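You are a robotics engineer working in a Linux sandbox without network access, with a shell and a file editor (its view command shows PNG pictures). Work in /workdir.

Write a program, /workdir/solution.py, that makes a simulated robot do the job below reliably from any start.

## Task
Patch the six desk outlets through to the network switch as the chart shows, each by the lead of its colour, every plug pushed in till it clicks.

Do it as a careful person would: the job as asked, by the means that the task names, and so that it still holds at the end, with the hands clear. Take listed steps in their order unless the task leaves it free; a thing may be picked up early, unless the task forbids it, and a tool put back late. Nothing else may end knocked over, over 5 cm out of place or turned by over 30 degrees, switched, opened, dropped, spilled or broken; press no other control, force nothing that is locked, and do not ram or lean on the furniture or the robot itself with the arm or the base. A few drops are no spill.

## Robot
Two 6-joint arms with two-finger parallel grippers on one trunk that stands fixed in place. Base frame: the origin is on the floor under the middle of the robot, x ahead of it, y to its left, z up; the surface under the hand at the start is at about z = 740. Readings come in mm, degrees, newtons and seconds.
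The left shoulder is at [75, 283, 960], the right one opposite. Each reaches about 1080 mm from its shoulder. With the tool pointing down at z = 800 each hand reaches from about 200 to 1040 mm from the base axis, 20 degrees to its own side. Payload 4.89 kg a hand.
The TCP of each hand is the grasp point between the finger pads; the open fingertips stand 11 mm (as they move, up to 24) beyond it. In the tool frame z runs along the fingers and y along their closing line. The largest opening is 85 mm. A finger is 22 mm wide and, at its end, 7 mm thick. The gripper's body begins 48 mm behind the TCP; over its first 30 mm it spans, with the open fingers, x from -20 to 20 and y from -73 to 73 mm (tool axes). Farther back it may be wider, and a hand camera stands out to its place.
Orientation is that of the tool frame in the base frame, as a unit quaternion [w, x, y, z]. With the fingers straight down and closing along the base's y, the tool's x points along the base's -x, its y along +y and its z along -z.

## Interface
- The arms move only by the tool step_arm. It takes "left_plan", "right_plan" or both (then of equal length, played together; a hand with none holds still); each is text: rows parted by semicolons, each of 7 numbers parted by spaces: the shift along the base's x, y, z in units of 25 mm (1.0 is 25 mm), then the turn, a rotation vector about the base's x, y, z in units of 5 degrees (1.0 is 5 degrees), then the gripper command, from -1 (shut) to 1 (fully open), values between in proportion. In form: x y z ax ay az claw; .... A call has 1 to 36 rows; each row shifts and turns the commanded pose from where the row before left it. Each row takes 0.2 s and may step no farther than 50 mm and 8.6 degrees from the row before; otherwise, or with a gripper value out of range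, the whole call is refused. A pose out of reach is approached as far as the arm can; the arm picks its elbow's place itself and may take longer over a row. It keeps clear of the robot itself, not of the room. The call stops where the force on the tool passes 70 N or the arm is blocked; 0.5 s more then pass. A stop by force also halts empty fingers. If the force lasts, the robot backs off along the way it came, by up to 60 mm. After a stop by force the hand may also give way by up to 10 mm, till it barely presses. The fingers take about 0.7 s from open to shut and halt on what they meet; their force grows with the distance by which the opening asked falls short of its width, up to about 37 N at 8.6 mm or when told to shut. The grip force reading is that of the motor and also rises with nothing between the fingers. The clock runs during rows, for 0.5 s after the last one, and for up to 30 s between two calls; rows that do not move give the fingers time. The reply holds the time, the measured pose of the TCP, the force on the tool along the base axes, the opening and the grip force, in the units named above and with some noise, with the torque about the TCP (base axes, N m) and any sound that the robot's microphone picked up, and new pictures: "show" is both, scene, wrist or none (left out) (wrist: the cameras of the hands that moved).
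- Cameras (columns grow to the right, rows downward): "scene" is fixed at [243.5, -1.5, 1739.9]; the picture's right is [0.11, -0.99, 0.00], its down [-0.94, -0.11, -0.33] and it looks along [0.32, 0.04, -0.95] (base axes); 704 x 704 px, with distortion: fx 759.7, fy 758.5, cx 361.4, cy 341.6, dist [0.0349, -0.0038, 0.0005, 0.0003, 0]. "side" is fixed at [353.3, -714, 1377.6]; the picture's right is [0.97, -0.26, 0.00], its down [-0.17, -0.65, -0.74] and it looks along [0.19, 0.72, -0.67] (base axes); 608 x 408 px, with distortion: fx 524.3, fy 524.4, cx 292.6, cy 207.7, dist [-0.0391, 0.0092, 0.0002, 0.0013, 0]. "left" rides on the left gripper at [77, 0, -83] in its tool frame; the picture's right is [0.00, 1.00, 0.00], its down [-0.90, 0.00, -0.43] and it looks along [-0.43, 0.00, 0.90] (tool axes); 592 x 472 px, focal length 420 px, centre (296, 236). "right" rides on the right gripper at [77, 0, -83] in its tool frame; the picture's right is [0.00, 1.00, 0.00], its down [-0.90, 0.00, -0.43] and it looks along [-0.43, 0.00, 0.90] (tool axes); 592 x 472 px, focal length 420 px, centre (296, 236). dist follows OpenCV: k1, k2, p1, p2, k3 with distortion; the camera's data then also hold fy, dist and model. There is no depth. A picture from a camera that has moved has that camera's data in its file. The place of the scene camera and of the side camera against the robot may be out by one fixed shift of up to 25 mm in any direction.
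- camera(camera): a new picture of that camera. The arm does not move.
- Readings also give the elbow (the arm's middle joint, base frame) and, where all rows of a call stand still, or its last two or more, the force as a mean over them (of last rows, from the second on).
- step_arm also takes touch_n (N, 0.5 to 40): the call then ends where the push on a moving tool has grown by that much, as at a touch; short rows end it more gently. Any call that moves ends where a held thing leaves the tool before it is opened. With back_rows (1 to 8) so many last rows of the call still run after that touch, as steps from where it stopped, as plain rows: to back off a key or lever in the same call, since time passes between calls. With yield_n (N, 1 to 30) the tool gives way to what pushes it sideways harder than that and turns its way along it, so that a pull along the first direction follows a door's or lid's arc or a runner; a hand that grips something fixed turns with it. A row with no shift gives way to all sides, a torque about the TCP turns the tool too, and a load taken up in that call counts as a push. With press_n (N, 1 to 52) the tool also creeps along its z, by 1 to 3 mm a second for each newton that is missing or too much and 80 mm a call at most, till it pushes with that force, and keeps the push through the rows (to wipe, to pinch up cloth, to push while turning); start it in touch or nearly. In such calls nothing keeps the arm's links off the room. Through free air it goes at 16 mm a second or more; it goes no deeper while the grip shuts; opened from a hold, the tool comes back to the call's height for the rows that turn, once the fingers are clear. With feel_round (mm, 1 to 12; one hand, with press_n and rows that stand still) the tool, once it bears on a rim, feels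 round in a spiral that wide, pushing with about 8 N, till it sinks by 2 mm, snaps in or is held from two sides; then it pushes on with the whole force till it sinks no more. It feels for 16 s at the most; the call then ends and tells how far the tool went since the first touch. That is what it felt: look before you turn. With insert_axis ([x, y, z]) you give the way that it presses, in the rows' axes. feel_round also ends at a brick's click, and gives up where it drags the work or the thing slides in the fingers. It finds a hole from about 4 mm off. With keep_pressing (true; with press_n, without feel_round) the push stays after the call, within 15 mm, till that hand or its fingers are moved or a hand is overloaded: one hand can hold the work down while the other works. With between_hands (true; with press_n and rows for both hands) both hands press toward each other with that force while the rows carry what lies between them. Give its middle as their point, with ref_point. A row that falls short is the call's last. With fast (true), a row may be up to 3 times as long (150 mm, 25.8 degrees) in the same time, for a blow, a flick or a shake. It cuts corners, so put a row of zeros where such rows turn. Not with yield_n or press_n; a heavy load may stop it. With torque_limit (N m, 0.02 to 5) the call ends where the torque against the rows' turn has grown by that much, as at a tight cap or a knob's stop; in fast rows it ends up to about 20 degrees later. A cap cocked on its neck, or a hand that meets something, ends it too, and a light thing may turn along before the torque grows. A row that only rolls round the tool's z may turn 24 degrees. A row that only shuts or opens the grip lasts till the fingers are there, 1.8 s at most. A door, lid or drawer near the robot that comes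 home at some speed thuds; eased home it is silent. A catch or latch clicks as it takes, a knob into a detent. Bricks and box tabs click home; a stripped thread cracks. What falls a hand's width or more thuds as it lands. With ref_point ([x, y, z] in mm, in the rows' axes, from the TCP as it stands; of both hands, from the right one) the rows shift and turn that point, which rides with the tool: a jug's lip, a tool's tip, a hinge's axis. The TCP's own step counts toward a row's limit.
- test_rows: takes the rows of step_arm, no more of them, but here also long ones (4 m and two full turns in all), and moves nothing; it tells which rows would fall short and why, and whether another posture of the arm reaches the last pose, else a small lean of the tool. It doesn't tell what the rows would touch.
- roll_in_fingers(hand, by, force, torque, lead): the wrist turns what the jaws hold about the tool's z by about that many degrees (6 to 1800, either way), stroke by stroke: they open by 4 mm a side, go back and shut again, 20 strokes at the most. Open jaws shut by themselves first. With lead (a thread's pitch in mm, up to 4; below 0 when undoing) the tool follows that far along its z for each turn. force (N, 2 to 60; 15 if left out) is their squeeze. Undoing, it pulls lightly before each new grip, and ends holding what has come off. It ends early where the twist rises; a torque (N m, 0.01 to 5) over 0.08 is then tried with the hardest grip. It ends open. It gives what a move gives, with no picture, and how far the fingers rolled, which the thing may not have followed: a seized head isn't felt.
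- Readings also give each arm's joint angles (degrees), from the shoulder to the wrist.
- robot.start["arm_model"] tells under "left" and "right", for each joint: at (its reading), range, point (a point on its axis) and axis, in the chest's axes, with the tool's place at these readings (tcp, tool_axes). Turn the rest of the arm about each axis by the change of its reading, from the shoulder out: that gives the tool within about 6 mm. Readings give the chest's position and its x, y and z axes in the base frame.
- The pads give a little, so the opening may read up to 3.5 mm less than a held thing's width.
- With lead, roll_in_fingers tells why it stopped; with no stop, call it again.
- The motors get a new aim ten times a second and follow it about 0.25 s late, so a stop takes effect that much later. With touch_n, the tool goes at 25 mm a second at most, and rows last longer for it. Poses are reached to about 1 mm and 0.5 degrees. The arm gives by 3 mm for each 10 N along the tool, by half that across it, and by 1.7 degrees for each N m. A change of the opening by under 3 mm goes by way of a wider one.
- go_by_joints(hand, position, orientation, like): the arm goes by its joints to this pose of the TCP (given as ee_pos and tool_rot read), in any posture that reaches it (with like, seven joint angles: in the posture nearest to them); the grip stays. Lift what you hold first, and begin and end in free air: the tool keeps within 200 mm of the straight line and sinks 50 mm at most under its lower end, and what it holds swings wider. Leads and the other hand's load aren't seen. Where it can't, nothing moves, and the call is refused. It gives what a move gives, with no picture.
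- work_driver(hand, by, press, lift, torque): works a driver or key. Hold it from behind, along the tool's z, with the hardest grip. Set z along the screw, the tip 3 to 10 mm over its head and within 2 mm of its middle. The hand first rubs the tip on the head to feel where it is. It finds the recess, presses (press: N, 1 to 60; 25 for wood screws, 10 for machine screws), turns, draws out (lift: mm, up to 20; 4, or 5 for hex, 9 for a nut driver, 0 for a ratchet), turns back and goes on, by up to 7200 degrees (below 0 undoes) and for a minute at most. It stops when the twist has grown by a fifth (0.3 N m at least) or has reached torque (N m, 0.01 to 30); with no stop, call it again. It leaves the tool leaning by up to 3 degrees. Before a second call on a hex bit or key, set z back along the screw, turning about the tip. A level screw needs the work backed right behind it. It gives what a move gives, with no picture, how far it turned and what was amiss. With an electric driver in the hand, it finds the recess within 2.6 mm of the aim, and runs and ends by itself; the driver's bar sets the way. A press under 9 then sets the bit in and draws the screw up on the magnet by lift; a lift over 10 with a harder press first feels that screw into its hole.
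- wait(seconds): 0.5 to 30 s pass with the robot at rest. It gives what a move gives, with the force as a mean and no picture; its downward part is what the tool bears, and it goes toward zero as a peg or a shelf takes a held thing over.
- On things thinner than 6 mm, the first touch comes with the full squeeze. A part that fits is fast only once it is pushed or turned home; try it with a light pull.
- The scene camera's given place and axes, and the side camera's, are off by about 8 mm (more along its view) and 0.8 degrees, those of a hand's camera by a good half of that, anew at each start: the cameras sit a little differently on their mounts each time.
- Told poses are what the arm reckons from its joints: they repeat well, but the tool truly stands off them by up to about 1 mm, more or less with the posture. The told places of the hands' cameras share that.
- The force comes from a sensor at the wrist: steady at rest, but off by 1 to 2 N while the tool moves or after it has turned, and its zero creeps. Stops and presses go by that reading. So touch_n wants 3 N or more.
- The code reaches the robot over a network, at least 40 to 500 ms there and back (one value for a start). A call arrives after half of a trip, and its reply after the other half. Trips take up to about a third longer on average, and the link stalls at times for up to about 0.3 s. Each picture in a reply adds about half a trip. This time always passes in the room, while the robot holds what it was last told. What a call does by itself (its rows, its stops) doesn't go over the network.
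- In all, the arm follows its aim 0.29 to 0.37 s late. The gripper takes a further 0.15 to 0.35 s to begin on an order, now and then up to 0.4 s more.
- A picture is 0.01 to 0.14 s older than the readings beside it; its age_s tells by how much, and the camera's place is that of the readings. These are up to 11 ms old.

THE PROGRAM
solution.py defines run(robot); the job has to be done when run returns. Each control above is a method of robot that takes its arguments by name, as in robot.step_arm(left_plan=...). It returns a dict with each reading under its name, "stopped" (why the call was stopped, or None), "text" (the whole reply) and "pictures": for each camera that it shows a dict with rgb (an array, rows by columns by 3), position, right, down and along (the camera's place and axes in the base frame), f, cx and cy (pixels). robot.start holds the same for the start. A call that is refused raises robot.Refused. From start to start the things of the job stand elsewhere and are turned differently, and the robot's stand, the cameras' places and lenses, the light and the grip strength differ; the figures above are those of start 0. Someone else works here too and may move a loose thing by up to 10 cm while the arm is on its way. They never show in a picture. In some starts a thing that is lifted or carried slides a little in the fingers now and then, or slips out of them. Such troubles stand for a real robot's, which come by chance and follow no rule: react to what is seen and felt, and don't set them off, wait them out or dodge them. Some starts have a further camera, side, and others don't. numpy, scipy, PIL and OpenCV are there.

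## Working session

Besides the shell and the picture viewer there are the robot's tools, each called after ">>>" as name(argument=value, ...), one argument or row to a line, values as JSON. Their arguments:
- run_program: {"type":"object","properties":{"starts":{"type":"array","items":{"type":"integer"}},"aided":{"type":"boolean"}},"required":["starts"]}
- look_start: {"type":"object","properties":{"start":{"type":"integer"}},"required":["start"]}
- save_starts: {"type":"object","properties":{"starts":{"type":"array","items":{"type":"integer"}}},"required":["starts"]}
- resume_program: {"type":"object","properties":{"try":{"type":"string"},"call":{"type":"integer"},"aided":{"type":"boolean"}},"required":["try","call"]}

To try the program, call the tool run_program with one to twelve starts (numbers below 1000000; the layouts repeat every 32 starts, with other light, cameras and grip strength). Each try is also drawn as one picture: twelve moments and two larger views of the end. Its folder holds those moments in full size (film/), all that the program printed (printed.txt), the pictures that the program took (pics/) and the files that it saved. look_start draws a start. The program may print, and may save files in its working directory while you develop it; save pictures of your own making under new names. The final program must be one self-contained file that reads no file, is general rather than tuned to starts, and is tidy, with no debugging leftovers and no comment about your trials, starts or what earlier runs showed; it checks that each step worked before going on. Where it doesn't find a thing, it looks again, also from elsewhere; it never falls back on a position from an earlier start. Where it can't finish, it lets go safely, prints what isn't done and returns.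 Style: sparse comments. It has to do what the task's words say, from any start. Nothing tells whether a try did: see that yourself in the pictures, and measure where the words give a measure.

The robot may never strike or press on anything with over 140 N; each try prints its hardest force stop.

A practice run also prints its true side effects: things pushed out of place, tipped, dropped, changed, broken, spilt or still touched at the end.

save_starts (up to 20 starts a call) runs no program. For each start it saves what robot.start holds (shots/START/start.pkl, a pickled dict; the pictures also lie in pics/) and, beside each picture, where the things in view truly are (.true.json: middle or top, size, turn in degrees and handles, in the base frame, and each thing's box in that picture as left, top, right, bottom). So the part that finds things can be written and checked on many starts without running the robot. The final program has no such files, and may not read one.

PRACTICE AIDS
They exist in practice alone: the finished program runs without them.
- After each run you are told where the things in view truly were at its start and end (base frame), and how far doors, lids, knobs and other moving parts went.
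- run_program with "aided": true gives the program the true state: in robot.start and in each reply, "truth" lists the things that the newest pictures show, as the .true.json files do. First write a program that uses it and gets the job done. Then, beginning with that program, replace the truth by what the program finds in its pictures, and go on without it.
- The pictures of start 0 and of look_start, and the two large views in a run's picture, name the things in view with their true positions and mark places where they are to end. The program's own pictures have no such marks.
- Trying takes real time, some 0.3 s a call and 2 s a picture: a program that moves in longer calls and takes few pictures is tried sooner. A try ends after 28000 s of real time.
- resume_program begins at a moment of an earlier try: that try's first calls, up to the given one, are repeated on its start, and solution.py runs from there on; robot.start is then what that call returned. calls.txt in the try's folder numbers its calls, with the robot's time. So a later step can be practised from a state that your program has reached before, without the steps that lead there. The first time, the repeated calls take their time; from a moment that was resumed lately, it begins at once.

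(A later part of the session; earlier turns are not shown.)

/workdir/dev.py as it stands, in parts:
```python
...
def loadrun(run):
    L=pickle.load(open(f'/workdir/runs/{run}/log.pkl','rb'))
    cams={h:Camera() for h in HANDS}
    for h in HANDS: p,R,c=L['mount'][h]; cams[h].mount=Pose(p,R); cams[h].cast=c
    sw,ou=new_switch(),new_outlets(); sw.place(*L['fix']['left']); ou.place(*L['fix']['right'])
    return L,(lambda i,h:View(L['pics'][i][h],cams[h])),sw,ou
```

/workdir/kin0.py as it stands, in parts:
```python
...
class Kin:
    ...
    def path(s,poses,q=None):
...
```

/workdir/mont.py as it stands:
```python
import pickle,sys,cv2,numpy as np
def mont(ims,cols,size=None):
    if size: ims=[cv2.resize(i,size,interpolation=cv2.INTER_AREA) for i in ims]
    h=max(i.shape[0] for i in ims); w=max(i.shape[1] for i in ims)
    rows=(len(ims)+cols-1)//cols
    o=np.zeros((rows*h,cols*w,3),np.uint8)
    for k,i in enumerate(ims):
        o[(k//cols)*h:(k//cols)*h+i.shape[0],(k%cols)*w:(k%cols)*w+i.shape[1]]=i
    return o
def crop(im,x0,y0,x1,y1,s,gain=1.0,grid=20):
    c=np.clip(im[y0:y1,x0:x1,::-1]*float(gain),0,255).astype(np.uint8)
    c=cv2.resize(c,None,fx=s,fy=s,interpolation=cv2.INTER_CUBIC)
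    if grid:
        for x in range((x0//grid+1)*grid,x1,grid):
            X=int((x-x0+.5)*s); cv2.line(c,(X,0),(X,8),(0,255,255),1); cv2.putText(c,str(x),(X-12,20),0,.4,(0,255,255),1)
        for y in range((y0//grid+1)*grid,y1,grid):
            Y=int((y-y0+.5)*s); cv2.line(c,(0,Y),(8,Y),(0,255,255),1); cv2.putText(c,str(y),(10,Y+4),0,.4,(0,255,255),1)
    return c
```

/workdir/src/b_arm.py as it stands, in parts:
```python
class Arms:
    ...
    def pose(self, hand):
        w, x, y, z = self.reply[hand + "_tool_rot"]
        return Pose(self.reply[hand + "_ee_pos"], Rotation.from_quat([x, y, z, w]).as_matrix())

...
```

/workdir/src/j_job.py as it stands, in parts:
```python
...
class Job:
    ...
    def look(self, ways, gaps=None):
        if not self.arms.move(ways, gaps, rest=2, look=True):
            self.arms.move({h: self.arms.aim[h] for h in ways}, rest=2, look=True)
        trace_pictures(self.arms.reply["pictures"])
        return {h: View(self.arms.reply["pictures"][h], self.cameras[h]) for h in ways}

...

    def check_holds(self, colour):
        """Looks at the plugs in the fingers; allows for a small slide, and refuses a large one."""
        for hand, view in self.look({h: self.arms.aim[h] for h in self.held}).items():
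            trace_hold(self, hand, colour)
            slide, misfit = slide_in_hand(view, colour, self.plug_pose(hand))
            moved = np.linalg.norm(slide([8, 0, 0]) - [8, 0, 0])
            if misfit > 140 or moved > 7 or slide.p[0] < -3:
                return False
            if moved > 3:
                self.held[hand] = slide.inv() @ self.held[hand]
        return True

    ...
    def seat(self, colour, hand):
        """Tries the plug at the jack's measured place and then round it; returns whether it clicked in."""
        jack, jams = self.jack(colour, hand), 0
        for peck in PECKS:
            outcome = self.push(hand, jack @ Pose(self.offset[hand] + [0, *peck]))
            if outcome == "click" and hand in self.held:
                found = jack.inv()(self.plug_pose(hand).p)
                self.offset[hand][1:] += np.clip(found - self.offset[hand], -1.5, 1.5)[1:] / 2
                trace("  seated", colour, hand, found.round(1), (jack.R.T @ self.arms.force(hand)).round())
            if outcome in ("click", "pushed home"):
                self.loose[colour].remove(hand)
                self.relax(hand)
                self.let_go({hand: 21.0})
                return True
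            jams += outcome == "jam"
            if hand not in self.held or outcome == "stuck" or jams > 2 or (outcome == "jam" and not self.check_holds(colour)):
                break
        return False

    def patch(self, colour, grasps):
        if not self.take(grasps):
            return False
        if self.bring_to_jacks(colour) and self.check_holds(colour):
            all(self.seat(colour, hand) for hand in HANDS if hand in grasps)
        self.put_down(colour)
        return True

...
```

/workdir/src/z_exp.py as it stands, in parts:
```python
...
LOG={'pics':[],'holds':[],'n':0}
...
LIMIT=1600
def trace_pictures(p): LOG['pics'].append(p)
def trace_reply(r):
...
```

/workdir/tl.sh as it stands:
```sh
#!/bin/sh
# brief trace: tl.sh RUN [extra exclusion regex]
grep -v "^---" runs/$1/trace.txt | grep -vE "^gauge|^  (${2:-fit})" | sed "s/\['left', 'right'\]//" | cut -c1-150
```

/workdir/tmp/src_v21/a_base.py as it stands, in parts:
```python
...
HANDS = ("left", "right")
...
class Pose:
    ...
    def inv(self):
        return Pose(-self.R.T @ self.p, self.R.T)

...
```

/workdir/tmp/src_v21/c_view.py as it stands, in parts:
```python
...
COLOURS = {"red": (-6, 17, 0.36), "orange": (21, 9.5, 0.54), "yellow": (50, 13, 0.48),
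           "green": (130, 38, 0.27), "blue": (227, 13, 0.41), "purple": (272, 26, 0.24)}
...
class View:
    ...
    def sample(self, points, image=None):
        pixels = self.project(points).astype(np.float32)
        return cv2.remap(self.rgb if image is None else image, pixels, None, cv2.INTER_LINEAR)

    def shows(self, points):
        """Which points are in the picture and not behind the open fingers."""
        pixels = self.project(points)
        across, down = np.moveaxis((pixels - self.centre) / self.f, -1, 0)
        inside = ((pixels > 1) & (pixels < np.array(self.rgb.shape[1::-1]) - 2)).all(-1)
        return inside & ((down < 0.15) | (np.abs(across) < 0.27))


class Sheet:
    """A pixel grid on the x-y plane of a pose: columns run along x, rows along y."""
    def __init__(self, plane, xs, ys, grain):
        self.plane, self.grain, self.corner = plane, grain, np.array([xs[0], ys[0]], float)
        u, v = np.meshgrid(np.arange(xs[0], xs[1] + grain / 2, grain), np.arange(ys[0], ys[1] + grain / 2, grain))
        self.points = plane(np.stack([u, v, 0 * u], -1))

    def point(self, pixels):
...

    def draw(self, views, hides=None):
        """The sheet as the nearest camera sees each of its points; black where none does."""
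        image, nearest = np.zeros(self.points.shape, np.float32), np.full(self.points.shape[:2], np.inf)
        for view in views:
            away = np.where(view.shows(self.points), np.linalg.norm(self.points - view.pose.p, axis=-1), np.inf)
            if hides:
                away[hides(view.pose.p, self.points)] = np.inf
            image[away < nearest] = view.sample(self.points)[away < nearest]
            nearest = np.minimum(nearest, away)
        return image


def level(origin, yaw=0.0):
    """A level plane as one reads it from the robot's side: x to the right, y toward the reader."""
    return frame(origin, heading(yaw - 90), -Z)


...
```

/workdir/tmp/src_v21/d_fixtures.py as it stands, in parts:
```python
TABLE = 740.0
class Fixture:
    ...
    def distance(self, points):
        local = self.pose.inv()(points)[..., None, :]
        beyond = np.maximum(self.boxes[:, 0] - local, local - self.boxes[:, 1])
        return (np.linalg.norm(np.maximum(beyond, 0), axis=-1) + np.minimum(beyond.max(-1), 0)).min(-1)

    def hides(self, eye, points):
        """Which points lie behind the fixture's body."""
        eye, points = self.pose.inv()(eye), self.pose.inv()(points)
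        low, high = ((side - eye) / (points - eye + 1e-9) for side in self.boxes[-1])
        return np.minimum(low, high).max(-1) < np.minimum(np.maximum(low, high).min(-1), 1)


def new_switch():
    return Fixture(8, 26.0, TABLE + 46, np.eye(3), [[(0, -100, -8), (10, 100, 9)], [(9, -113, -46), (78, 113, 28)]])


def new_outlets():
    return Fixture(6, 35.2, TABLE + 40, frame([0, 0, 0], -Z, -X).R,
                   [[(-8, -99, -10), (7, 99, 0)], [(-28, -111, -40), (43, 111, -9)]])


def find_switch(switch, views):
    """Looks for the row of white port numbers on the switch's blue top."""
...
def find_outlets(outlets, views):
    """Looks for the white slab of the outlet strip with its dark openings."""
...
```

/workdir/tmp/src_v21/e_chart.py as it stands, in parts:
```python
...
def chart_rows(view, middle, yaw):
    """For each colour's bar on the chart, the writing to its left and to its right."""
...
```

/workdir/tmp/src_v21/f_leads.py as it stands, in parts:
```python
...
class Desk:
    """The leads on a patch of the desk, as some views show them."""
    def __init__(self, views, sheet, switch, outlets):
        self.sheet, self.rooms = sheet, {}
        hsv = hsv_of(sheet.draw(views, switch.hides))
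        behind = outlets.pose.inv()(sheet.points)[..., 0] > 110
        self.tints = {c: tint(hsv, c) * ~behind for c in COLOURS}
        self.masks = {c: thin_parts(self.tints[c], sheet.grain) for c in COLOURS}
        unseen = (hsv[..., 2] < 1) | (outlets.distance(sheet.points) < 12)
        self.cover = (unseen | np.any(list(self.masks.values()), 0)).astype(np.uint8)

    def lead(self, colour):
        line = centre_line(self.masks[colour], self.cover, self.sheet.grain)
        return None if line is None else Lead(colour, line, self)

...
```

>>> run_program(
  starts=[32,33,37,38,45,47,48,49,50,51,52,53],
)

```text
start 32: the program ran to its end; ended at 511 s after 318 calls; force stops 0; side effects: none; picture: runs/026_start32/film.png
truly, at the start (base frame, mm): patch lead middle [685.0, -77.0, 743.0]; patch plug middle [692.0, 188.0, 745.0], turned 178.0 degrees; patch plug middle [677.0, -342.0, 745.0], turned -2.0 degrees; patch lead middle [447.0, -77.0, 743.0]; patch plug middle [458.0, 188.0, 745.0], turned 178.0 degrees; patch plug middle [439.0, -342.0, 745.0], turned -2.0 degrees; patch lead middle [671.0, 7.0, 743.0]; patch plug middle [681.0, 272.0, 745.0], turned 178.0 degrees; patch plug middle [663.0, -258.0, 745.0], turned -2.0 degrees; patch lead middle [565.0, 21.0, 744.0]; patch plug middle [596.0, 279.0, 745.0], turned 179.0 degrees; patch plug middle [450.0, -206.0, 750.0], turned -47.0 degrees; patch lead middle [608.0, -57.0, 743.0]; patch plug middle [621.0, 208.0, 745.0], turned 176.0 degrees; patch plug middle [588.0, -321.0, 745.0], turned -4.0 degrees; patch lead middle [527.0, -34.0, 743.0]
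truly, at the end (base frame, mm): patch lead middle [632.0, 41.0, 787.0]; patch plug middle [733.0, -97.0, 787.0], turned -89.0 degrees; patch plug middle [697.0, 165.0, 787.0], turned 88.0 degrees; patch lead middle [662.0, 48.0, 796.0]; patch plug middle [697.0, 216.0, 787.0], turned 90.0 degrees; patch plug middle [733.0, -132.0, 787.0], turned -90.0 degrees; patch lead middle [630.0, -33.0, 785.0]; patch plug middle [697.0, 85.0, 787.0], turned 95.0 degrees; patch plug middle [734.0, -167.0, 787.0], turned -90.0 degrees; patch lead middle [648.0, -28.0, 798.0]; patch plug middle [697.0, 139.0, 787.0], turned 86.0 degrees; patch plug middle [733.0, -202.0, 787.0], turned -90.0 degrees; patch lead middle [632.0, -96.0, 787.0]; patch plug middle [733.0, -237.0, 787.0], turned -90.0 degrees; patch plug middle [697.0, 34.0, 787.0], turned 90.0 degrees; patch lead middle [661.0, -76.0, 809.0]
All six leads are patched, and every plug has clicked in.
END t=511 {'snap': 12, 'pop': 0} {}

start 33: the program ran to its end; ended at 808 s after 380 calls; force stops 0; side effects: none; picture: runs/026_start33/film.png
truly, at the start (base frame, mm): patch lead middle [735.0, -148.0, 743.0]; patch plug middle [739.0, 117.0, 745.0], turned 179.0 degrees; patch plug middle [731.0, -413.0, 745.0], turned -1.0 degrees; patch lead middle [594.0, -148.0, 746.0]; patch plug middle [616.0, 115.0, 746.0], turned -176.0 degrees; patch plug middle [553.0, -409.0, 745.0], turned -6.0 degrees; patch lead middle [656.0, -136.0, 744.0]; patch plug middle [647.0, 128.0, 745.0], turned -179.0 degrees; patch plug middle [673.0, -401.0, 745.0], turned 2.0 degrees; patch lead middle [625.0, -97.0, 744.0]; patch plug middle [603.0, 166.0, 745.0], turned -176.0 degrees; patch plug middle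 [615.0, -361.0, 745.0], turned -10.0 degrees; patch lead middle [678.0, -59.0, 745.0]; patch plug middle [705.0, 204.0, 745.0], turned 173.0 degrees; patch plug middle [657.0, -323.0, 747.0], turned 0.0 degrees; patch lead middle [613.0, -149.0, 743.0]
truly, at the end (base frame, mm): patch lead middle [685.0, -13.0, 792.0]; patch plug middle [783.0, -147.0, 787.0], turned -90.0 degrees; patch plug middle [747.0, 114.0, 787.0], turned 89.0 degrees; patch lead middle [710.0, -8.0, 803.0]; patch plug middle [783.0, -182.0, 787.0], turned -89.0 degrees; patch plug middle [747.0, 166.0, 787.0], turned 91.0 degrees; patch lead middle [686.0, -90.0, 789.0]; patch plug middle [784.0, -217.0, 787.0], turned -90.0 degrees; patch plug middle [747.0, 36.0, 787.0], turned 92.0 degrees; patch lead middle [700.0, -82.0, 802.0]; patch plug middle [784.0, -252.0, 787.0], turned -90.0 degrees; patch plug middle [747.0, 89.0, 787.0], turned 89.0 degrees; patch lead middle [689.0, -142.0, 791.0]; patch plug middle [783.0, -287.0, 787.0], turned -90.0 degrees; patch plug middle [747.0, -16.0, 787.0], turned 90.0 degrees; patch lead middle [709.0, -125.0, 808.0]
All six leads are patched, and every plug has clicked in.
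END t=808 {'snap': 12, 'pop': 0} {}

start 37: the program ran to its end; ended at 723 s after 399 calls; force stops 0; side effects: none; picture: runs/026_start37/film.png
truly, at the start (base frame, mm): patch lead middle [724.0, -74.0, 744.0]; patch plug middle [758.0, 189.0, 745.0], turned 173.0 degrees; patch plug middle [674.0, -333.0, 746.0], turned -21.0 degrees; patch lead middle [521.0, -148.0, 743.0]; patch plug middle [523.0, 117.0, 745.0], turned 180.0 degrees; patch plug middle [521.0, -413.0, 745.0], turned 0.0 degrees; patch lead middle [792.0, -72.0, 743.0]; patch plug middle [823.0, 190.0, 745.0], turned -180.0 degrees; patch plug middle [739.0, -330.0, 745.0], turned -9.0 degrees; patch lead middle [775.0, -199.0, 744.0]; patch plug middle [775.0, 66.0, 745.0], turned 178.0 degrees; patch plug middle [782.0, -464.0, 745.0], turned 0.0 degrees; patch lead middle [702.0, -172.0, 743.0]; patch plug middle [711.0, 93.0, 745.0], turned 178.0 degrees; patch plug middle [693.0, -436.0, 745.0], turned -4.0 degrees; patch lead middle [624.0, -199.0, 743.0]
truly, at the end (base frame, mm): patch lead middle [726.0, -56.0, 785.0]; patch plug middle [797.0, 65.0, 787.0], turned 88.0 degrees; patch plug middle [833.0, -197.0, 787.0], turned -90.0 degrees; patch lead middle [757.0, -49.0, 795.0]; patch plug middle [797.0, 116.0, 787.0], turned 91.0 degrees; patch plug middle [833.0, -232.0, 787.0], turned -90.0 degrees; patch lead middle [732.0, -138.0, 789.0]; patch plug middle [833.0, -267.0, 787.0], turned -90.0 degrees; patch plug middle [797.0, -14.0, 787.0], turned 92.0 degrees; patch lead middle [745.0, -132.0, 800.0]; patch plug middle [833.0, -302.0, 787.0], turned -90.0 degrees; patch plug middle [797.0, 39.0, 787.0], turned 88.0 degrees; patch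 lead middle [728.0, -196.0, 792.0]; patch plug middle [833.0, -337.0, 787.0], turned -90.0 degrees; patch plug middle [797.0, -66.0, 787.0], turned 90.0 degrees; patch lead middle [758.0, -175.0, 812.0]
All six leads are patched, and every plug has clicked in.
END t=723 {'snap': 12, 'pop': 0} {}

start 38: the program ran to its end; ended at 530 s after 303 calls; force stops 0; side effects: none; picture: runs/026_start38/film.png
truly, at the start (base frame, mm): patch lead middle [605.0, 32.0, 743.0]; patch plug middle [628.0, 296.0, 745.0], turned 175.0 degrees; patch plug middle [582.0, -232.0, 745.0], turned -5.0 degrees; patch lead middle [423.0, -79.0, 743.0]; patch plug middle [440.0, 186.0, 745.0], turned 176.0 degrees; patch plug middle [407.0, -343.0, 745.0], turned -4.0 degrees; patch lead middle [670.0, 32.0, 744.0]; patch plug middle [688.0, 295.0, 745.0], turned -177.0 degrees; patch plug middle [641.0, -230.0, 745.0], turned -3.0 degrees; patch lead middle [555.0, -21.0, 743.0]; patch plug middle [553.0, 244.0, 745.0], turned -180.0 degrees; patch plug middle [558.0, -286.0, 745.0], turned 0.0 degrees; patch lead middle [665.0, -42.0, 743.0]; patch plug middle [654.0, 222.0, 745.0], turned -175.0 degrees; patch plug middle [652.0, -307.0, 745.0], turned -6.0 degrees; patch lead middle [511.0, -42.0, 743.0]
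truly, at the end (base frame, mm): patch lead middle [627.0, 40.0, 785.0]; patch plug middle [697.0, 164.0, 787.0], turned 88.0 degrees; patch plug middle [733.0, -97.0, 787.0], turned -91.0 degrees; patch lead middle [659.0, 50.0, 795.0]; patch plug middle [697.0, 216.0, 787.0], turned 90.0 degrees; patch plug middle [733.0, -132.0, 787.0], turned -90.0 degrees; patch lead middle [627.0, -31.0, 786.0]; patch plug middle [697.0, 86.0, 787.0], turned 92.0 degrees; patch plug middle [733.0, -167.0, 787.0], turned -90.0 degrees; patch lead middle [645.0, -28.0, 799.0]; patch plug middle [697.0, 138.0, 787.0], turned 89.0 degrees; patch plug middle [733.0, -202.0, 787.0], turned -90.0 degrees; patch lead middle [627.0, -96.0, 790.0]; patch plug middle [733.0, -237.0, 787.0], turned -90.0 degrees; patch plug middle [697.0, 34.0, 787.0], turned 90.0 degrees; patch lead middle [657.0, -75.0, 810.0]
All six leads are patched, and every plug has clicked in.
END t=530 {'snap': 12, 'pop': 0} {}

start 45: the program ran to its end; ended at 798 s after 389 calls; force stops 0; side effects: none; picture: runs/026_start45/film.png
truly, at the start (base frame, mm): patch lead middle [720.0, 67.0, 743.0]; patch plug middle [713.0, 332.0, 745.0], turned -178.0 degrees; patch plug middle [729.0, -198.0, 745.0], turned 3.0 degrees; patch lead middle [583.0, 72.0, 743.0]; patch plug middle [623.0, 334.0, 745.0], turned 172.0 degrees; patch plug middle [546.0, -190.0, 750.0], turned -8.0 degrees; patch lead middle [684.0, -39.0, 744.0]; patch plug middle [703.0, 224.0, 746.0], turned -179.0 degrees; patch plug middle [650.0, -301.0, 745.0], turned -6.0 degrees; patch lead middle [615.0, 21.0, 743.0]; patch plug middle [615.0, 285.0, 751.0], turned -180.0 degrees; patch plug middle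 [612.0, -245.0, 745.0], turned -1.0 degrees; patch lead middle [701.0, -4.0, 744.0]; patch plug middle [671.0, 259.0, 745.0], turned -174.0 degrees; patch plug middle [713.0, -268.0, 745.0], turned 0.0 degrees; patch lead middle [506.0, -37.0, 743.0]
truly, at the end (base frame, mm): patch lead middle [682.0, 89.0, 789.0]; patch plug middle [783.0, -47.0, 787.0], turned -89.0 degrees; patch plug middle [747.0, 214.0, 787.0], turned 88.0 degrees; patch lead middle [709.0, 93.0, 802.0]; patch plug middle [783.0, -82.0, 787.0], turned -90.0 degrees; patch plug middle [747.0, 266.0, 788.0], turned 90.0 degrees; patch lead middle [681.0, 18.0, 785.0]; patch plug middle [747.0, 135.0, 787.0], turned 93.0 degrees; patch plug middle [784.0, -117.0, 787.0], turned -89.0 degrees; patch lead middle [702.0, 19.0, 801.0]; patch plug middle [784.0, -152.0, 787.0], turned -90.0 degrees; patch plug middle [747.0, 188.0, 787.0], turned 88.0 degrees; patch lead middle [683.0, -46.0, 789.0]; patch plug middle [784.0, -188.0, 787.0], turned -89.0 degrees; patch plug middle [747.0, 84.0, 787.0], turned 90.0 degrees; patch lead middle [714.0, -32.0, 811.0]
All six leads are patched, and every plug has clicked in.
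END t=798 {'snap': 12, 'pop': 0} {}

start 47: the program ran to its end; ended at 793 s after 419 calls; force stops 0; side effects: none; picture: runs/026_start47/film.png
truly, at the start (base frame, mm): patch lead middle [670.0, 29.0, 746.0]; patch plug middle [692.0, 294.0, 747.0], turned 53.0 degrees; patch plug middle [651.0, -236.0, 747.0], turned -97.0 degrees; patch lead middle [402.0, 4.0, 743.0]; patch plug middle [448.0, 266.0, 745.0], turned 170.0 degrees; patch plug middle [358.0, -257.0, 745.0], turned -10.0 degrees; patch lead middle [667.0, 74.0, 745.0]; patch plug middle [645.0, 337.0, 745.0], turned -173.0 degrees; patch plug middle [666.0, -189.0, 745.0], turned -3.0 degrees; patch lead middle [673.0, 130.0, 745.0]; patch plug middle [658.0, 394.0, 745.0], turned -177.0 degrees; patch plug middle [699.0, -132.0, 745.0], turned 8.0 degrees; patch lead middle [603.0, 87.0, 743.0]; patch plug middle [580.0, 351.0, 745.0], turned -175.0 degrees; patch plug middle [625.0, -177.0, 745.0], turned 5.0 degrees; patch lead middle [479.0, 100.0, 743.0]
truly, at the end (base frame, mm): patch lead middle [637.0, 143.0, 784.0]; patch plug middle [734.0, 3.0, 787.0], turned -89.0 degrees; patch plug middle [697.0, 265.0, 787.0], turned 87.0 degrees; patch lead middle [656.0, 149.0, 793.0]; patch plug middle [697.0, 316.0, 787.0], turned 90.0 degrees; patch plug middle [734.0, -32.0, 787.0], turned -89.0 degrees; patch lead middle [637.0, 59.0, 788.0]; patch plug middle [734.0, -68.0, 787.0], turned -90.0 degrees; patch plug middle [697.0, 185.0, 787.0], turned 94.0 degrees; patch lead middle [649.0, 71.0, 798.0]; patch plug middle [697.0, 239.0, 787.0], turned 87.0 degrees; patch plug middle [734.0, -102.0, 787.0], turned -89.0 degrees; patch lead middle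 [635.0, -1.0, 790.0]; patch plug middle [697.0, 134.0, 787.0], turned 90.0 degrees; patch plug middle [733.0, -137.0, 787.0], turned -91.0 degrees; patch lead middle [666.0, 17.0, 812.0]
All six leads are patched, and every plug has clicked in.
END t=793 {'snap': 12, 'pop': 0} {}

start 48: the program ran to its end; ended at 650 s after 357 calls; force stops 0; side effects: none; picture: runs/026_start48/film.png
truly, at the start (base frame, mm): patch lead middle [637.0, -197.0, 743.0]; patch plug middle [619.0, 68.0, 745.0], turned -176.0 degrees; patch plug middle [655.0, -461.0, 745.0], turned 4.0 degrees; patch lead middle [467.0, -144.0, 743.0]; patch plug middle [478.0, 121.0, 745.0], turned 178.0 degrees; patch plug middle [457.0, -409.0, 745.0], turned -2.0 degrees; patch lead middle [709.0, -126.0, 743.0]; patch plug middle [704.0, 139.0, 745.0], turned -179.0 degrees; patch plug middle [715.0, -391.0, 745.0], turned 1.0 degrees; patch lead middle [599.0, -140.0, 743.0]; patch plug middle [598.0, 125.0, 745.0], turned -180.0 degrees; patch plug middle [600.0, -405.0, 745.0], turned 0.0 degrees; patch lead middle [652.0, -118.0, 743.0]; patch plug middle [636.0, 147.0, 745.0], turned -177.0 degrees; patch plug middle [666.0, -383.0, 745.0], turned 3.0 degrees; patch lead middle [549.0, -189.0, 743.0]
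truly, at the end (base frame, mm): patch lead middle [687.0, -59.0, 786.0]; patch plug middle [784.0, -197.0, 787.0], turned -91.0 degrees; patch plug middle [747.0, 65.0, 787.0], turned 89.0 degrees; patch lead middle [706.0, -51.0, 795.0]; patch plug middle [747.0, 116.0, 787.0], turned 90.0 degrees; patch plug middle [783.0, -232.0, 787.0], turned -90.0 degrees; patch lead middle [677.0, -131.0, 785.0]; patch plug middle [747.0, -14.0, 787.0], turned 93.0 degrees; patch plug middle [783.0, -267.0, 787.0], turned -90.0 degrees; patch lead middle [699.0, -130.0, 800.0]; patch plug middle [783.0, -302.0, 787.0], turned -91.0 degrees; patch plug middle [747.0, 39.0, 787.0], turned 87.0 degrees; patch lead middle [682.0, -201.0, 788.0]; patch plug middle [747.0, -66.0, 787.0], turned 90.0 degrees; patch plug middle [783.0, -337.0, 787.0], turned -90.0 degrees; patch lead middle [711.0, -175.0, 810.0]
All six leads are patched, and every plug has clicked in.
END t=650 {'snap': 12, 'pop': 0} {}

start 49: the program did not end by itself; ended at 501 s after 294 calls; force stops 0; side effects: none; picture: runs/026_start49/film.png
truly, at the start (base frame, mm): patch lead middle [631.0, -38.0, 743.0]; patch plug middle [631.0, 227.0, 745.0], turned -180.0 degrees; patch plug middle [631.0, -303.0, 745.0], turned 0.0 degrees; patch lead middle [485.0, -71.0, 743.0]; patch plug middle [491.0, 194.0, 745.0], turned 179.0 degrees; patch plug middle [481.0, -336.0, 745.0], turned -1.0 degrees; patch lead middle [728.0, -28.0, 743.0]; patch plug middle [740.0, 237.0, 745.0], turned 179.0 degrees; patch plug middle [716.0, -293.0, 745.0], turned -3.0 degrees; patch lead middle [588.0, -93.0, 743.0]; patch plug middle [598.0, 172.0, 745.0], turned 178.0 degrees; patch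 plug middle [578.0, -358.0, 745.0], turned -1.0 degrees; patch lead middle [689.0, -99.0, 743.0]; patch plug middle [732.0, 163.0, 750.0], turned 172.0 degrees; patch plug middle [642.0, -359.0, 745.0], turned -10.0 degrees; patch lead middle [513.0, 2.0, 744.0]
truly, at the end (base frame, mm): patch lead middle [687.0, 36.0, 794.0]; patch plug middle [747.0, 165.0, 787.0], turned 87.0 degrees; patch plug middle [783.0, -97.0, 787.0], turned -90.0 degrees; patch lead middle [711.0, 42.0, 801.0]; patch plug middle [783.0, -132.0, 787.0], turned -90.0 degrees; patch plug middle [747.0, 216.0, 787.0], turned 90.0 degrees; patch lead middle [691.0, -42.0, 794.0]; patch plug middle [784.0, -167.0, 787.0], turned -90.0 degrees; patch plug middle [747.0, 86.0, 787.0], turned 90.0 degrees; patch lead middle [698.0, -32.0, 801.0]; patch plug middle [783.0, -202.0, 787.0], turned -90.0 degrees; patch plug middle [747.0, 138.0, 787.0], turned 90.0 degrees; patch lead middle [682.0, -95.0, 792.0]; patch plug middle [783.0, -237.0, 787.0], turned -89.0 degrees; patch plug middle [747.0, 34.0, 787.0], turned 91.0 degrees; patch lead middle [513.0, 1.0, 743.0]

start 50: the program ran to its end; ended at 501 s after 306 calls; force stops 0; side effects: none; picture: runs/026_start50/film.png
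truly, at the start (base frame, mm): patch lead middle [631.0, 12.0, 743.0]; patch plug middle [631.0, 277.0, 745.0], turned -180.0 degrees; patch plug middle [631.0, -253.0, 745.0], turned 0.0 degrees; patch lead middle [485.0, -7.0, 743.0]; patch plug middle [444.0, 255.0, 745.0], turned -171.0 degrees; patch plug middle [527.0, -269.0, 745.0], turned 9.0 degrees; patch lead middle [697.0, -19.0, 743.0]; patch plug middle [698.0, 246.0, 745.0], turned 180.0 degrees; patch plug middle [697.0, -284.0, 745.0], turned 0.0 degrees; patch lead middle [600.0, 68.0, 743.0]; patch plug middle [601.0, 333.0, 745.0], turned 180.0 degrees; patch plug middle [600.0, -197.0, 745.0], turned 0.0 degrees; patch lead middle [651.0, 74.0, 743.0]; patch plug middle [642.0, 339.0, 745.0], turned -178.0 degrees; patch plug middle [658.0, -190.0, 745.0], turned 2.0 degrees; patch lead middle [547.0, 56.0, 743.0]
truly, at the end (base frame, mm): patch lead middle [688.0, 91.0, 786.0]; patch plug middle [784.0, -48.0, 787.0], turned -88.0 degrees; patch plug middle [747.0, 214.0, 787.0], turned 88.0 degrees; patch lead middle [707.0, 98.0, 795.0]; patch plug middle [747.0, 266.0, 787.0], turned 90.0 degrees; patch plug middle [783.0, -82.0, 787.0], turned -90.0 degrees; patch lead middle [685.0, 11.0, 789.0]; patch plug middle [783.0, -118.0, 787.0], turned -90.0 degrees; patch plug middle [747.0, 135.0, 787.0], turned 94.0 degrees; patch lead middle [699.0, 21.0, 800.0]; patch plug middle [747.0, 189.0, 787.0], turned 87.0 degrees; patch plug middle [784.0, -152.0, 787.0], turned -90.0 degrees; patch lead middle [687.0, -52.0, 791.0]; patch plug middle [747.0, 84.0, 787.0], turned 90.0 degrees; patch plug middle [784.0, -188.0, 787.0], turned -91.0 degrees; patch lead middle [716.0, -33.0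, 814.0]
All six leads are patched, and every plug has clicked in.
END t=501 {'snap': 12, 'pop': 0} {}

start 51: the program ran to its end; ended at 667 s after 380 calls; force stops 0; side effects: none; picture: runs/026_start51/film.png
truly, at the start (base frame, mm): patch lead middle [594.0, -40.0, 743.0]; patch plug middle [618.0, 225.0, 745.0], turned 176.0 degrees; patch plug middle [561.0, -303.0, 745.0], turned -7.0 degrees; patch lead middle [545.0, 94.0, 743.0]; patch plug middle [544.0, 359.0, 745.0], turned -180.0 degrees; patch plug middle [547.0, -171.0, 745.0], turned 0.0 degrees; patch lead middle [685.0, -28.0, 743.0]; patch plug middle [726.0, 234.0, 745.0], turned 172.0 degrees; patch plug middle [643.0, -290.0, 745.0], turned -10.0 degrees; patch lead middle [587.0, 32.0, 745.0]; patch plug middle [581.0, 296.0, 745.0], turned 0.0 degrees; patch plug middle [596.0, -233.0, 745.0], turned -180.0 degrees; patch lead middle [726.0, 87.0, 743.0]; patch plug middle [743.0, 352.0, 745.0], turned 176.0 degrees; patch plug middle [709.0, -177.0, 745.0], turned -4.0 degrees; patch lead middle [639.0, 86.0, 743.0]
truly, at the end (base frame, mm): patch lead middle [680.0, 91.0, 788.0]; patch plug middle [783.0, -47.0, 787.0], turned -90.0 degrees; patch plug middle [747.0, 214.0, 787.0], turned 89.0 degrees; patch lead middle [711.0, 100.0, 794.0]; patch plug middle [747.0, 266.0, 787.0], turned 90.0 degrees; patch plug middle [783.0, -82.0, 787.0], turned -90.0 degrees; patch lead middle [684.0, 24.0, 783.0]; patch plug middle [747.0, 136.0, 787.0], turned 92.0 degrees; patch plug middle [783.0, -117.0, 787.0], turned -89.0 degrees; patch lead middle [692.0, 21.0, 785.0]; patch plug middle [783.0, -153.0, 787.0], turned -90.0 degrees; patch plug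 middle [747.0, 188.0, 787.0], turned 89.0 degrees; patch lead middle [683.0, -50.0, 788.0]; patch plug middle [747.0, 84.0, 787.0], turned 90.0 degrees; patch plug middle [783.0, -188.0, 787.0], turned -89.0 degrees; patch lead middle [712.0, -25.0, 810.0]
All six leads are patched, and every plug has clicked in.
END t=667 {'snap': 12, 'pop': 0} {}

start 52: the program ran to its end; ended at 800 s after 357 calls; force stops 0; side effects: none; picture: runs/026_start52/film.png
truly, at the start (base frame, mm): patch lead middle [644.0, 74.0, 743.0]; patch plug middle [643.0, 339.0, 745.0], turned -180.0 degrees; patch plug middle [646.0, -191.0, 745.0], turned 1.0 degrees; patch lead middle [555.0, 70.0, 743.0]; patch plug middle [596.0, 332.0, 745.0], turned 171.0 degrees; patch plug middle [516.0, -192.0, 745.0], turned -9.0 degrees; patch lead middle [692.0, -25.0, 744.0]; patch plug middle [743.0, 233.0, 746.0], turned 163.0 degrees; patch plug middle [694.0, -288.0, 745.0], turned 5.0 degrees; patch lead middle [613.0, -47.0, 743.0]; patch plug middle [584.0, 216.0, 745.0], turned -174.0 degrees; patch plug middle [641.0, -311.0, 745.0], turned 6.0 degrees; patch lead middle [718.0, 26.0, 743.0]; patch plug middle [720.0, 292.0, 745.0], turned 179.0 degrees; patch plug middle [715.0, -238.0, 745.0], turned -1.0 degrees; patch lead middle [503.0, -18.0, 743.0]
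truly, at the end (base frame, mm): patch lead middle [689.0, 87.0, 794.0]; patch plug middle [747.0, 214.0, 787.0], turned 89.0 degrees; patch plug middle [783.0, -47.0, 787.0], turned -90.0 degrees; patch lead middle [711.0, 92.0, 800.0]; patch plug middle [783.0, -83.0, 787.0], turned -89.0 degrees; patch plug middle [747.0, 266.0, 787.0], turned 90.0 degrees; patch lead middle [680.0, 17.0, 785.0]; patch plug middle [747.0, 135.0, 787.0], turned 94.0 degrees; patch plug middle [783.0, -117.0, 787.0], turned -89.0 degrees; patch lead middle [701.0, 19.0, 800.0]; patch plug middle [783.0, -153.0, 787.0], turned -89.0 degrees; patch plug middle [747.0, 189.0, 787.0], turned 86.0 degrees; patch lead middle [684.0, -46.0, 787.0]; patch plug middle [784.0, -187.0, 787.0], turned -90.0 degrees; patch plug middle [747.0, 84.0, 787.0], turned 90.0 degrees; patch lead middle [713.0, -32.0, 811.0]
All six leads are patched, and every plug has clicked in.
END t=800 {'snap': 12, 'pop': 0} {}

start 53: the program ran to its end; ended at 608 s after 339 calls; force stops 0; side effects: none; picture: runs/026_start53/film.png
truly, at the start (base frame, mm): patch lead middle [714.0, -81.0, 745.0]; patch plug middle [686.0, 183.0, 750.0], turned -177.0 degrees; patch plug middle [748.0, -343.0, 745.0], turned 9.0 degrees; patch lead middle [510.0, -57.0, 743.0]; patch plug middle [524.0, 208.0, 745.0], turned 177.0 degrees; patch plug middle [498.0, -321.0, 745.0], turned -3.0 degrees; patch lead middle [736.0, -96.0, 743.0]; patch plug middle [761.0, 167.0, 745.0], turned 175.0 degrees; patch plug middle [712.0, -359.0, 745.0], turned -3.0 degrees; patch lead middle [648.0, -42.0, 743.0]; patch plug middle [648.0, 223.0, 745.0], turned 180.0 degrees; patch plug middle [648.0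, -307.0, 745.0], turned 0.0 degrees; patch lead middle [693.0, 10.0, 744.0]; patch plug middle [672.0, 274.0, 745.0], turned -175.0 degrees; patch plug middle [726.0, -252.0, 746.0], turned 10.0 degrees; patch lead middle [568.0, -76.0, 743.0]
truly, at the end (base frame, mm): patch lead middle [732.0, 40.0, 790.0]; patch plug middle [833.0, -97.0, 787.0], turned -90.0 degrees; patch plug middle [797.0, 165.0, 787.0], turned 87.0 degrees; patch lead middle [762.0, 48.0, 795.0]; patch plug middle [797.0, 216.0, 787.0], turned 91.0 degrees; patch plug middle [833.0, -132.0, 787.0], turned -90.0 degrees; patch lead middle [732.0, -40.0, 789.0]; patch plug middle [833.0, -167.0, 787.0], turned -91.0 degrees; patch plug middle [797.0, 86.0, 787.0], turned 92.0 degrees; patch lead middle [745.0, -31.0, 801.0]; patch plug middle [832.0, -202.0, 788.0], turned -90.0 degrees; patch plug middle [797.0, 138.0, 787.0], turned 88.0 degrees; patch lead middle [731.0, -101.0, 791.0]; patch plug middle [797.0, 34.0, 787.0], turned 90.0 degrees; patch plug middle [833.0, -237.0, 787.0], turned -90.0 degrees; patch lead middle [760.0, -82.0, 814.0]
All six leads are patched, and every plug has clicked in.
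END t=608 {'snap': 12, 'pop': 0} {}
```

```bash
cd /workdir; ls -la runs/026_start49 | head -30; cat runs/026_start49/printed.txt | tail -20; tail -5 runs/026_start49/calls.txt; tail -12 runs/026_start49/trace.txt; free -g; nproc; ls -la runs/026_start49/pics | tail -4
```

```text
total 2684
drwxr-xr-x  4 agent agent    4096 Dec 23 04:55 .
drwxr-xr-x 79 agent agent    4096 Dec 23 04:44 ..
-rw-r--r--  1 agent agent    6078 Jan  1  1970 calls.txt
-rw-r--r--  1 agent agent  171792 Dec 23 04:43 desk015.jpg
-rw-r--r--  1 agent agent  167455 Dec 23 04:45 desk054.jpg
-rw-r--r--  1 agent agent  168230 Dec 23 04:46 desk075.jpg
-rw-r--r--  1 agent agent  169237 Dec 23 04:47 desk114.jpg
-rw-r--r--  1 agent agent  168547 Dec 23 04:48 desk135.jpg
-rw-r--r--  1 agent agent  168017 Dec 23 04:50 desk174.jpg
-rw-r--r--  1 agent agent  168756 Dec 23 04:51 desk195.jpg
-rw-r--r--  1 agent agent  164476 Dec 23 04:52 desk234.jpg
-rw-r--r--  1 agent agent  163846 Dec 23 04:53 desk255.jpg
drwxr-xr-x  2 agent agent    4096 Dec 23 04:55 film
-rw-r--r--  1 agent agent 1105087 Jan  1  1970 film.png
drwxr-xr-x  2 agent agent   12288 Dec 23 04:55 pics
-rw-r--r--  1 agent agent       0 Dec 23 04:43 printed.txt
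-rw-r--r--  1 agent agent   66079 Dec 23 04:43 solution.py
-rw-r--r--  1 agent agent    4080 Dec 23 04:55 trace.txt
290 495.1 s step_arm
291 495.2 s test_rows
292 497.7 s step_arm
293 498.5 s test_rows
294 501.2 s step_arm
t=443 orange ['left', 'right']   
  fit orange [424.1 210.4 745.3  92.7   1.6   2.2] [14, 102, 69, 98]
  fit orange [ 445.1 -329.1  745.8 -101.9    2.3   -1.4] [15, 97, 72, 105]
  at [-0.6  0.4 -0.1] [-0.5 -0.1  0.3]
  shut [(13.5, 34.2), (13.5, 33.7)]
  in hand [-1.1 -0.1  0.7 -0.7  0.3] 42
  in hand [ 0.1 -0.2 -0.  -3.2 -0.3] 12
  push left -7.2:4 -6.3:8 -5.1:12 -4.1:16 -1.0:14 click
  seated orange left [-0.8 -0.2  1.2] [-16.   7.   2.]
  push right -7.1:3 -6.3:6 -5.6:10 -4.0:13 -3.4:16 -0.1:15 click
  seated orange right [-0.1 -0.1  1. ] [-16.   0.   4.]
--- call 290
               total        used        free      shared  buff/cache   available
Mem:               3           0           2           0           0           3
Swap:              0           0           0
2
-rw-r--r-- 1 agent agent    194 Jan  1  1970 335_left.json
-rw-r--r-- 1 agent agent 311312 Jan  1  1970 335_left.png
-rw-r--r-- 1 agent agent    195 Jan  1  1970 335_right.json
-rw-r--r-- 1 agent agent 376070 Jan  1  1970 335_right.png
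```

```bash
cd /workdir && for s in 32 33 37 38 45 47 48 49 50 51 52 53; do f=runs/026_start$s/trace.txt; echo "$s relays $(grep -c relay $f) passed $(grep -c passed $f) rim $(grep -c ' rim' $f) jam $(grep -c ' jam' $f) slid $(grep -c ' slid' $f) home $(grep -c 'pushed home' $f) lost $(grep -c lost $f) thud $(grep -c thud $f) test $(grep -c '! test' $f) err $(grep -c ERROR $f) grip $(grep -m1 shut $f | cut -c9-22)"; done; grep -h '!' runs/026_*/trace.txt | cut -c1-170 | sed 's/call [0-9]*//; s/test [0-9]*//; s/row [0-9]*//' | cut -c1-110 | sort | uniq -c | sort -rn | head -20
```

```text
32 relays 3 passed 0 rim 0 jam 0 slid 0 home 0 lost 0 thud 0 test 0 err 0 grip (13.6, 38.7)]
33 relays 6 passed 0 rim 0 jam 0 slid 0 home 0 lost 0 thud 0 test 0 err 0 grip (13.6, 34.7)]
37 relays 4 passed 0 rim 0 jam 0 slid 4 home 4 lost 0 thud 0 test 1 err 0 grip (13.6, 20.9), 
38 relays 2 passed 0 rim 0 jam 0 slid 1 home 1 lost 0 thud 0 test 0 err 0 grip (13.6, 25.7), 
45 relays 7 passed 0 rim 0 jam 0 slid 0 home 0 lost 1 thud 0 test 0 err 0 grip (13.5, 40.3)]
47 relays 3 passed 0 rim 16 jam 1 slid 0 home 0 lost 0 thud 0 test 1 err 0 grip (10.9, 38.7)]
48 relays 5 passed 0 rim 0 jam 0 slid 0 home 0 lost 0 thud 0 test 1 err 0 grip (13.6, 27.4)]
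49 relays 4 passed 0 rim 0 jam 0 slid 0 home 0 lost 0 thud 0 test 0 err 0 grip (13.5, 33.6), 
50 relays 2 passed 0 rim 2 jam 0 slid 0 home 0 lost 0 thud 0 test 0 err 0 grip (13.4, 30.1)]
51 relays 5 passed 1 rim 2 jam 0 slid 0 home 0 lost 0 thud 0 test 1 err 0 grip (13.7, 30.0)]
52 relays 5 passed 0 rim 0 jam 0 slid 0 home 0 lost 0 thud 0 test 0 err 0 grip (13.6, 40.7), 
53 relays 3 passed 0 rim 1 jam 0 slid 0 home 0 lost 0 thud 0 test 0 err 0 grip (13.7, 20.5)]
      1   !  stopped in  (left hand): the held thing left the tool; the commanded pose is now the measured one []
      1   !  stopped in  (left hand): the force on the tool changed by as much as was asked; the commanded pose now li
      1   !  right hand would fall short: , 25 (row 24: joint 3 at its end (1 is at the shoulder); short by 17.0 mm an
      1   !  right hand would fall short: , 2, 5, 7 (row 1: joint 3 at its end (1 is at the shoulder); short by 23.0 m
      1   !  left hand would fall short: , 7, 8 (row 6: joint 3 at its end (1 is at the shoulder); short by 11.0 mm an
      1   !  left hand would fall short: , 6, 8 (row 4: joint 3 at its end (1 is at the shoulder); short by 22.0 mm an
```

```bash
cd /workdir && ./tl.sh 026_start47 "at|shut|fit|jack" | head -60 | cut -c1-120
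```

```text
t=34 red  buried  
  relay right [ 650. -243.  747.] back 0.0 q 3 z 766.2 25.0 0
  ! test 31 right hand would fall short: row 1, 2, 5, 7 (row 1: joint 3 at its end (1 is at the shoulder); short by 23.0
t=83 red    
  in hand [ 0.7  0.5  0.8 -8.5 -0. ] 41
  in hand [ 0.1 -0.5  0.7 -2.8 -0.1] 24
  push left -8.9:9 -8.5:13 rim
  push left -9.2:10 -8.9:15 rim
  push left -8.7:8 -7.4:12 -7.1:16 -6.0:22 -5.3:27 -4.6:31 jam
  in hand [ 0.4  0.7  0.6 -9.  -0.3] 30
  in hand [ 0.1 -0.2  0.7 -2.9 -0.1] 23
  push left -9.6:11 -9.4:18 rim
  push left -9.4:10 -9.0:14 rim
  push left -9.4:11 -9.3:15 rim
  push left -9.3:9 -9.2:16 rim
  push left -9.4:9 -9.0:14 rim
  push left -8.0:5 -7.1:11 rim
  push left -9.4:8 -9.3:15 rim
  push left -9.5:9 -9.3:15 rim
  push left -9.4:7 -9.2:15 rim
  push left -9.7:9 -9.6:14 rim
  push left -9.4:7 -9.3:15 rim
  push left -9.4:7 -9.2:13 rim
  push left -9.3:7 -9.1:14 rim
  push left -9.6:7 -9.5:12 rim
  ! call 126 stopped in row 2 (left hand): the force on the tool changed by as much as was asked; the commanded pose now
t=244 red    
  in hand [-0.3  0.6  0.1 -1.5 -0.2] 23
  in hand [-0.1 -0.4  0.8 -1.9 -0.1] 24
  push left -7.0:2 -6.0:6 -4.9:10 -3.7:15 -0.2:12 click
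  seated red left [ 0.1 -0.4  0.5] [-18.   2.   5.]
  push right -7.2:4 -6.5:8 -6.0:10 -4.9:12 -4.1:16 -0.7:13 click
  seated red right [-0.7  0.8  1. ] [-20.   1.   3.]
t=314 yellow    
  in hand [-1.4  0.5  0.6 -3.7  0.1] 37
  in hand [-0.2 -0.6  0.2 -5.4 -0.1] 24
  push left -7.1:2 -5.9:6 -4.4:11 -3.6:14 -0.3:13 click
  seated yellow left [ 0.  -0.4  0.3] [-18.   1.   3.]
  push right -6.9:3 -6.1:6 -5.6:9 -4.7:11 -4.1:14 -0.2:13 click
  seated yellow right [0.  0.4 0.9] [-19.   0.   4.]
t=385 green  buried  
  relay right [ 665. -196.  745.] back 0.0 q 0 z 764.8 27.7 0
t=438 green    
  in hand [-0.3  0.6  0.5  0.5 -0.4] 28
  in hand [ 0.2 -0.4 -0.  -3.9 -0.7] 43
  push left -7.4:4 -6.2:8 -4.9:13 -3.7:17 -0.7:14 click
  seated green left [-0.6 -0.5  0.9] [-15.   1.   4.]
  push right -7.2:2 -6.4:6 -5.9:8 -4.6:11 -4.1:15 -0.6:13 click
  seated green right [-0.5  0.7  0.6] [-20.   0.   5.]
t=508 blue    
  patch grasp left None True
  relay right [480. -21. 745.] back 0.0 q 0 z 770.0 27.7 0
t=566 blue    
  in hand [ 0.1  0.6 -0.5 -3.4 -0.6] 19
  in hand [ 0.1 -0.6 -0.  -5.1 -0.8] 21
  push left -6.9:3 -5.9:7 -4.3:13 -3.5:16 -0.0:12 click
  seated blue left [ 0.2 -0.5  0.2] [-18.   3.   5.]
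  push right -7.2:4 -6.4:6 -6.0:10 -4.7:12 -4.0:16 -0.6:13 click
  seated blue right [-0.6  0.1  0.7] [-22.   0.   5.]
t=638 orange    
```

```bash
cd /workdir && export OMP_NUM_THREADS=1 && cat > tmp/mem.py <<'EOF'
import sys; sys.path.insert(0,'/workdir')
from dev import *
import tracemalloc,resource
print('base rss',resource.getrusage(0).ru_maxrss/1e3)
L,V,sw,ou=loadrun('026_start32')
def t(name,f):
    tracemalloc.start(); t0=time.time(); r=f(); print(name,'peak MB %.0f'%(tracemalloc.get_traced_memory()[1]/1e6),'kept %.0f'%(tracemalloc.get_traced_memory()[0]/1e6),'%.1fs'%(time.time()-t0)); tracemalloc.stop(); return r
v=[V(0,h) for h in HANDS]
t('switch',lambda:find_switch(new_switch(),v)); t('outlets',lambda:find_outlets(new_outlets(),v[1:]))
x,y,_=(sw.pose.p+ou.pose.p)/2
t('chart',lambda:chart_rows(V(6,'right'),[x+130,y,TABLE+196],0))
views=[V(i,h) for i in (7,8) for h in HANDS]
sheet=t('sheet',lambda:Sheet(level([0,y,TABLE+4]),(-520,520),(-x-150,-240),1.0))
d=t('desk',lambda:Desk(views,sheet,sw,ou))
ls=t('leads',lambda:{c:d.lead(c) for c in COLOURS})
print({c:(l.length,l.plugs['left'].p.round(1)) for c,l in ls.items()})
EOF
python3 tmp/mem.py; grep -h -B3 -A2 '! test' runs/026_start{37,48,51}/trace.txt | cut -c1-200
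```

```text
base rss 97.38
switch peak MB 37 kept 0 0.2s
outlets peak MB 9 kept 0 0.1s
chart peak MB 67 kept 2 0.5s
sheet peak MB 58 kept 16 0.0s
desk peak MB 160 kept 20 1.9s
leads peak MB 55 kept 0 0.6s
{'red': (546.0, array([694.9, 195.1, 744. ])), 'orange': (544.0, array([621.2, 214.3, 744. ])), 'yellow': (546.0, array([459.2, 194.8, 744. ])), 'green': (544.0, array([681. , 279.6, 744. ])), 'blue': (542.0, array([596. , 286.2, 744. ])), 'purple': (548.0, array([561.7, 236.5, 744. ]))}
  relay left [823. 197. 745.] back 0.0 q 0 z 764.8 27.7 0
  at [ 0.  -0.3 -0.1]
  shut [(13.6, 20.6)]
  ! test 126 left hand would fall short: row 4, 6, 8 (row 4: joint 3 at its end (1 is at the shoulder); short by 22.0 mm and 0.0 degrees; no clear posture reaches 
--- call 127
t=241 green ['left', 'right']   
--
  relay left [485. 135. 745.] back 0.0 q 0 z 764.8 27.7 0
  at [ 0.5 -0.5 -0.5]
  shut [(13.6, 27.9)]
  ! test 149 left hand would fall short: row 6, 7, 8 (row 6: joint 3 at its end (1 is at the shoulder); short by 11.0 mm and 0.0 degrees; no clear posture reaches 
--- call 150
t=296 green ['left', 'right']   
--
  at [ 0.3 -0.2 -0.5]
  shut [(13.7, 29.6)]
  passed 13.7 [-6.1 -1.7  2.7] [ 0.03 -0.04  0.23]
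  ! test 225 right hand would fall short: row 24, 25 (row 24: joint 3 at its end (1 is at the shoulder); short by 17.0 mm and 7.0 degrees; another posture of the a
--- call 232
t=428 blue ['left', 'right']   
```

```bash
cd /workdir && python3 - <<'EOF'
def edit(f,*pairs):
    s=open(f).read()
    for a,b in pairs:
        assert s.count(a)==1,a
        s=s.replace(a,b)
    open(f,'w').write(s)
edit('src/c_view.py',
('''        u, v = np.meshgrid(np.arange(xs[0], xs[1] + grain / 2, grain), np.arange(ys[0], ys[1] + grain / 2, grain))
        self.points = plane(np.stack([u, v, 0 * u], -1))
''','''        u, v = (np.arange(low, high + grain / 2, grain)[:, None] for low, high in (xs, ys))
        self.points = (plane.p + u * plane.R[:, 0]) + (v * plane.R[:, 1])[:, None]
'''),
('''    def draw(self, views, hides=None):
        """The sheet as the nearest camera sees each of its points; black where none does."""
        image, nearest = np.zeros(self.points.shape, np.float32), np.full(self.points.shape[:2], np.inf)
        for view in views:
            away = np.where(view.shows(self.points), np.linalg.norm(self.points - view.pose.p, axis=-1), np.inf)
            if hides:
                away[hides(view.pose.p, self.points)] = np.inf
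            image[away < nearest] = view.sample(self.points)[away < nearest]
            nearest = np.minimum(nearest, away)
        return image
''','''    def map(self, function):
        """A function of the sheet's points, worked out band by band to spare memory."""
        return np.concatenate([function(band) for band in np.array_split(self.points, 10)])

    def draw(self, views, hides=None):
        """The sheet as the nearest camera sees each of its points; black where none does."""
        def colours(points):
            image, nearest = np.zeros(points.shape, np.float32), np.full(points.shape[:2], np.inf)
            for view in views:
                away = np.where(view.shows(points), np.linalg.norm(points - view.pose.p, axis=-1), np.inf)
                if hides:
                    away[hides(view.pose.p, points)] = np.inf
                image[away < nearest] = view.sample(points)[away < nearest]
                nearest = np.minimum(nearest, away)
            return image

        return self.map(colours)
'''))
edit('src/f_leads.py',
("behind = outlets.pose.inv()(sheet.points)[..., 0] > 110","behind = sheet.map(lambda points: outlets.pose.inv()(points)[..., 0] > 110)"),
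("(outlets.distance(sheet.points) < 12)","(sheet.map(outlets.distance) < 12)"))
edit('src/j_job.py',
('''    def check_holds(self, colour):
        """Looks at the plugs in the fingers; allows for a small slide, and refuses a large one."""
        for hand, view in self.look({h: self.arms.aim[h] for h in self.held}).items():
''','''    def check_holds(self, colour, hands, slack):
        """Looks at the plugs in the fingers; allows for a slide of more than the slack, and refuses a large one."""
        for hand, view in self.look({h: self.arms.aim[h] for h in hands}).items():
'''),
("            if moved > 3:\n","            if moved > slack:\n"),
('''            if hand not in self.held or outcome == "stuck" or jams > 2 or (outcome == "jam" and not self.check_holds(colour)):
                break
''','''            if hand not in self.held or outcome == "stuck" or jams > 2:
                break
            if outcome == "jam" and not self.check_holds(colour, [hand], 1.5):
                break
'''),
("self.check_holds(colour):\n            all(","self.check_holds(colour, grasps, 3):\n            all("))
edit('src/z_exp.py',("def trace_pictures(p): LOG['pics'].append(p)","def trace_pictures(p): LOG['pics'].append({h:{k:v for k,v in d.items() if k!='rgb'} for h,d in p.items()})"))
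EOF
export OMP_NUM_THREADS=1; python3 tmp/mem.py; rm -rf runs/00[1-7]_*/pics runs/01[0-4]_*/pics; ./build.sh
```

```text
base rss 97.796
switch peak MB 24 kept 0 0.1s
outlets peak MB 5 kept 0 0.1s
chart peak MB 50 kept 2 0.4s
sheet peak MB 16 kept 16 0.0s
desk peak MB 47 kept 20 1.5s
leads peak MB 55 kept 0 0.8s
{'red': (546.0, array([694.9, 195.1, 744. ])), 'orange': (544.0, array([621.2, 214.3, 744. ])), 'yellow': (546.0, array([459.2, 194.8, 744. ])), 'green': (544.0, array([681. , 279.6, 744. ])), 'blue': (542.0, array([596. , 286.2, 744. ])), 'purple': (548.0, array([561.7, 236.5, 744. ]))}
1338 solution.py
```

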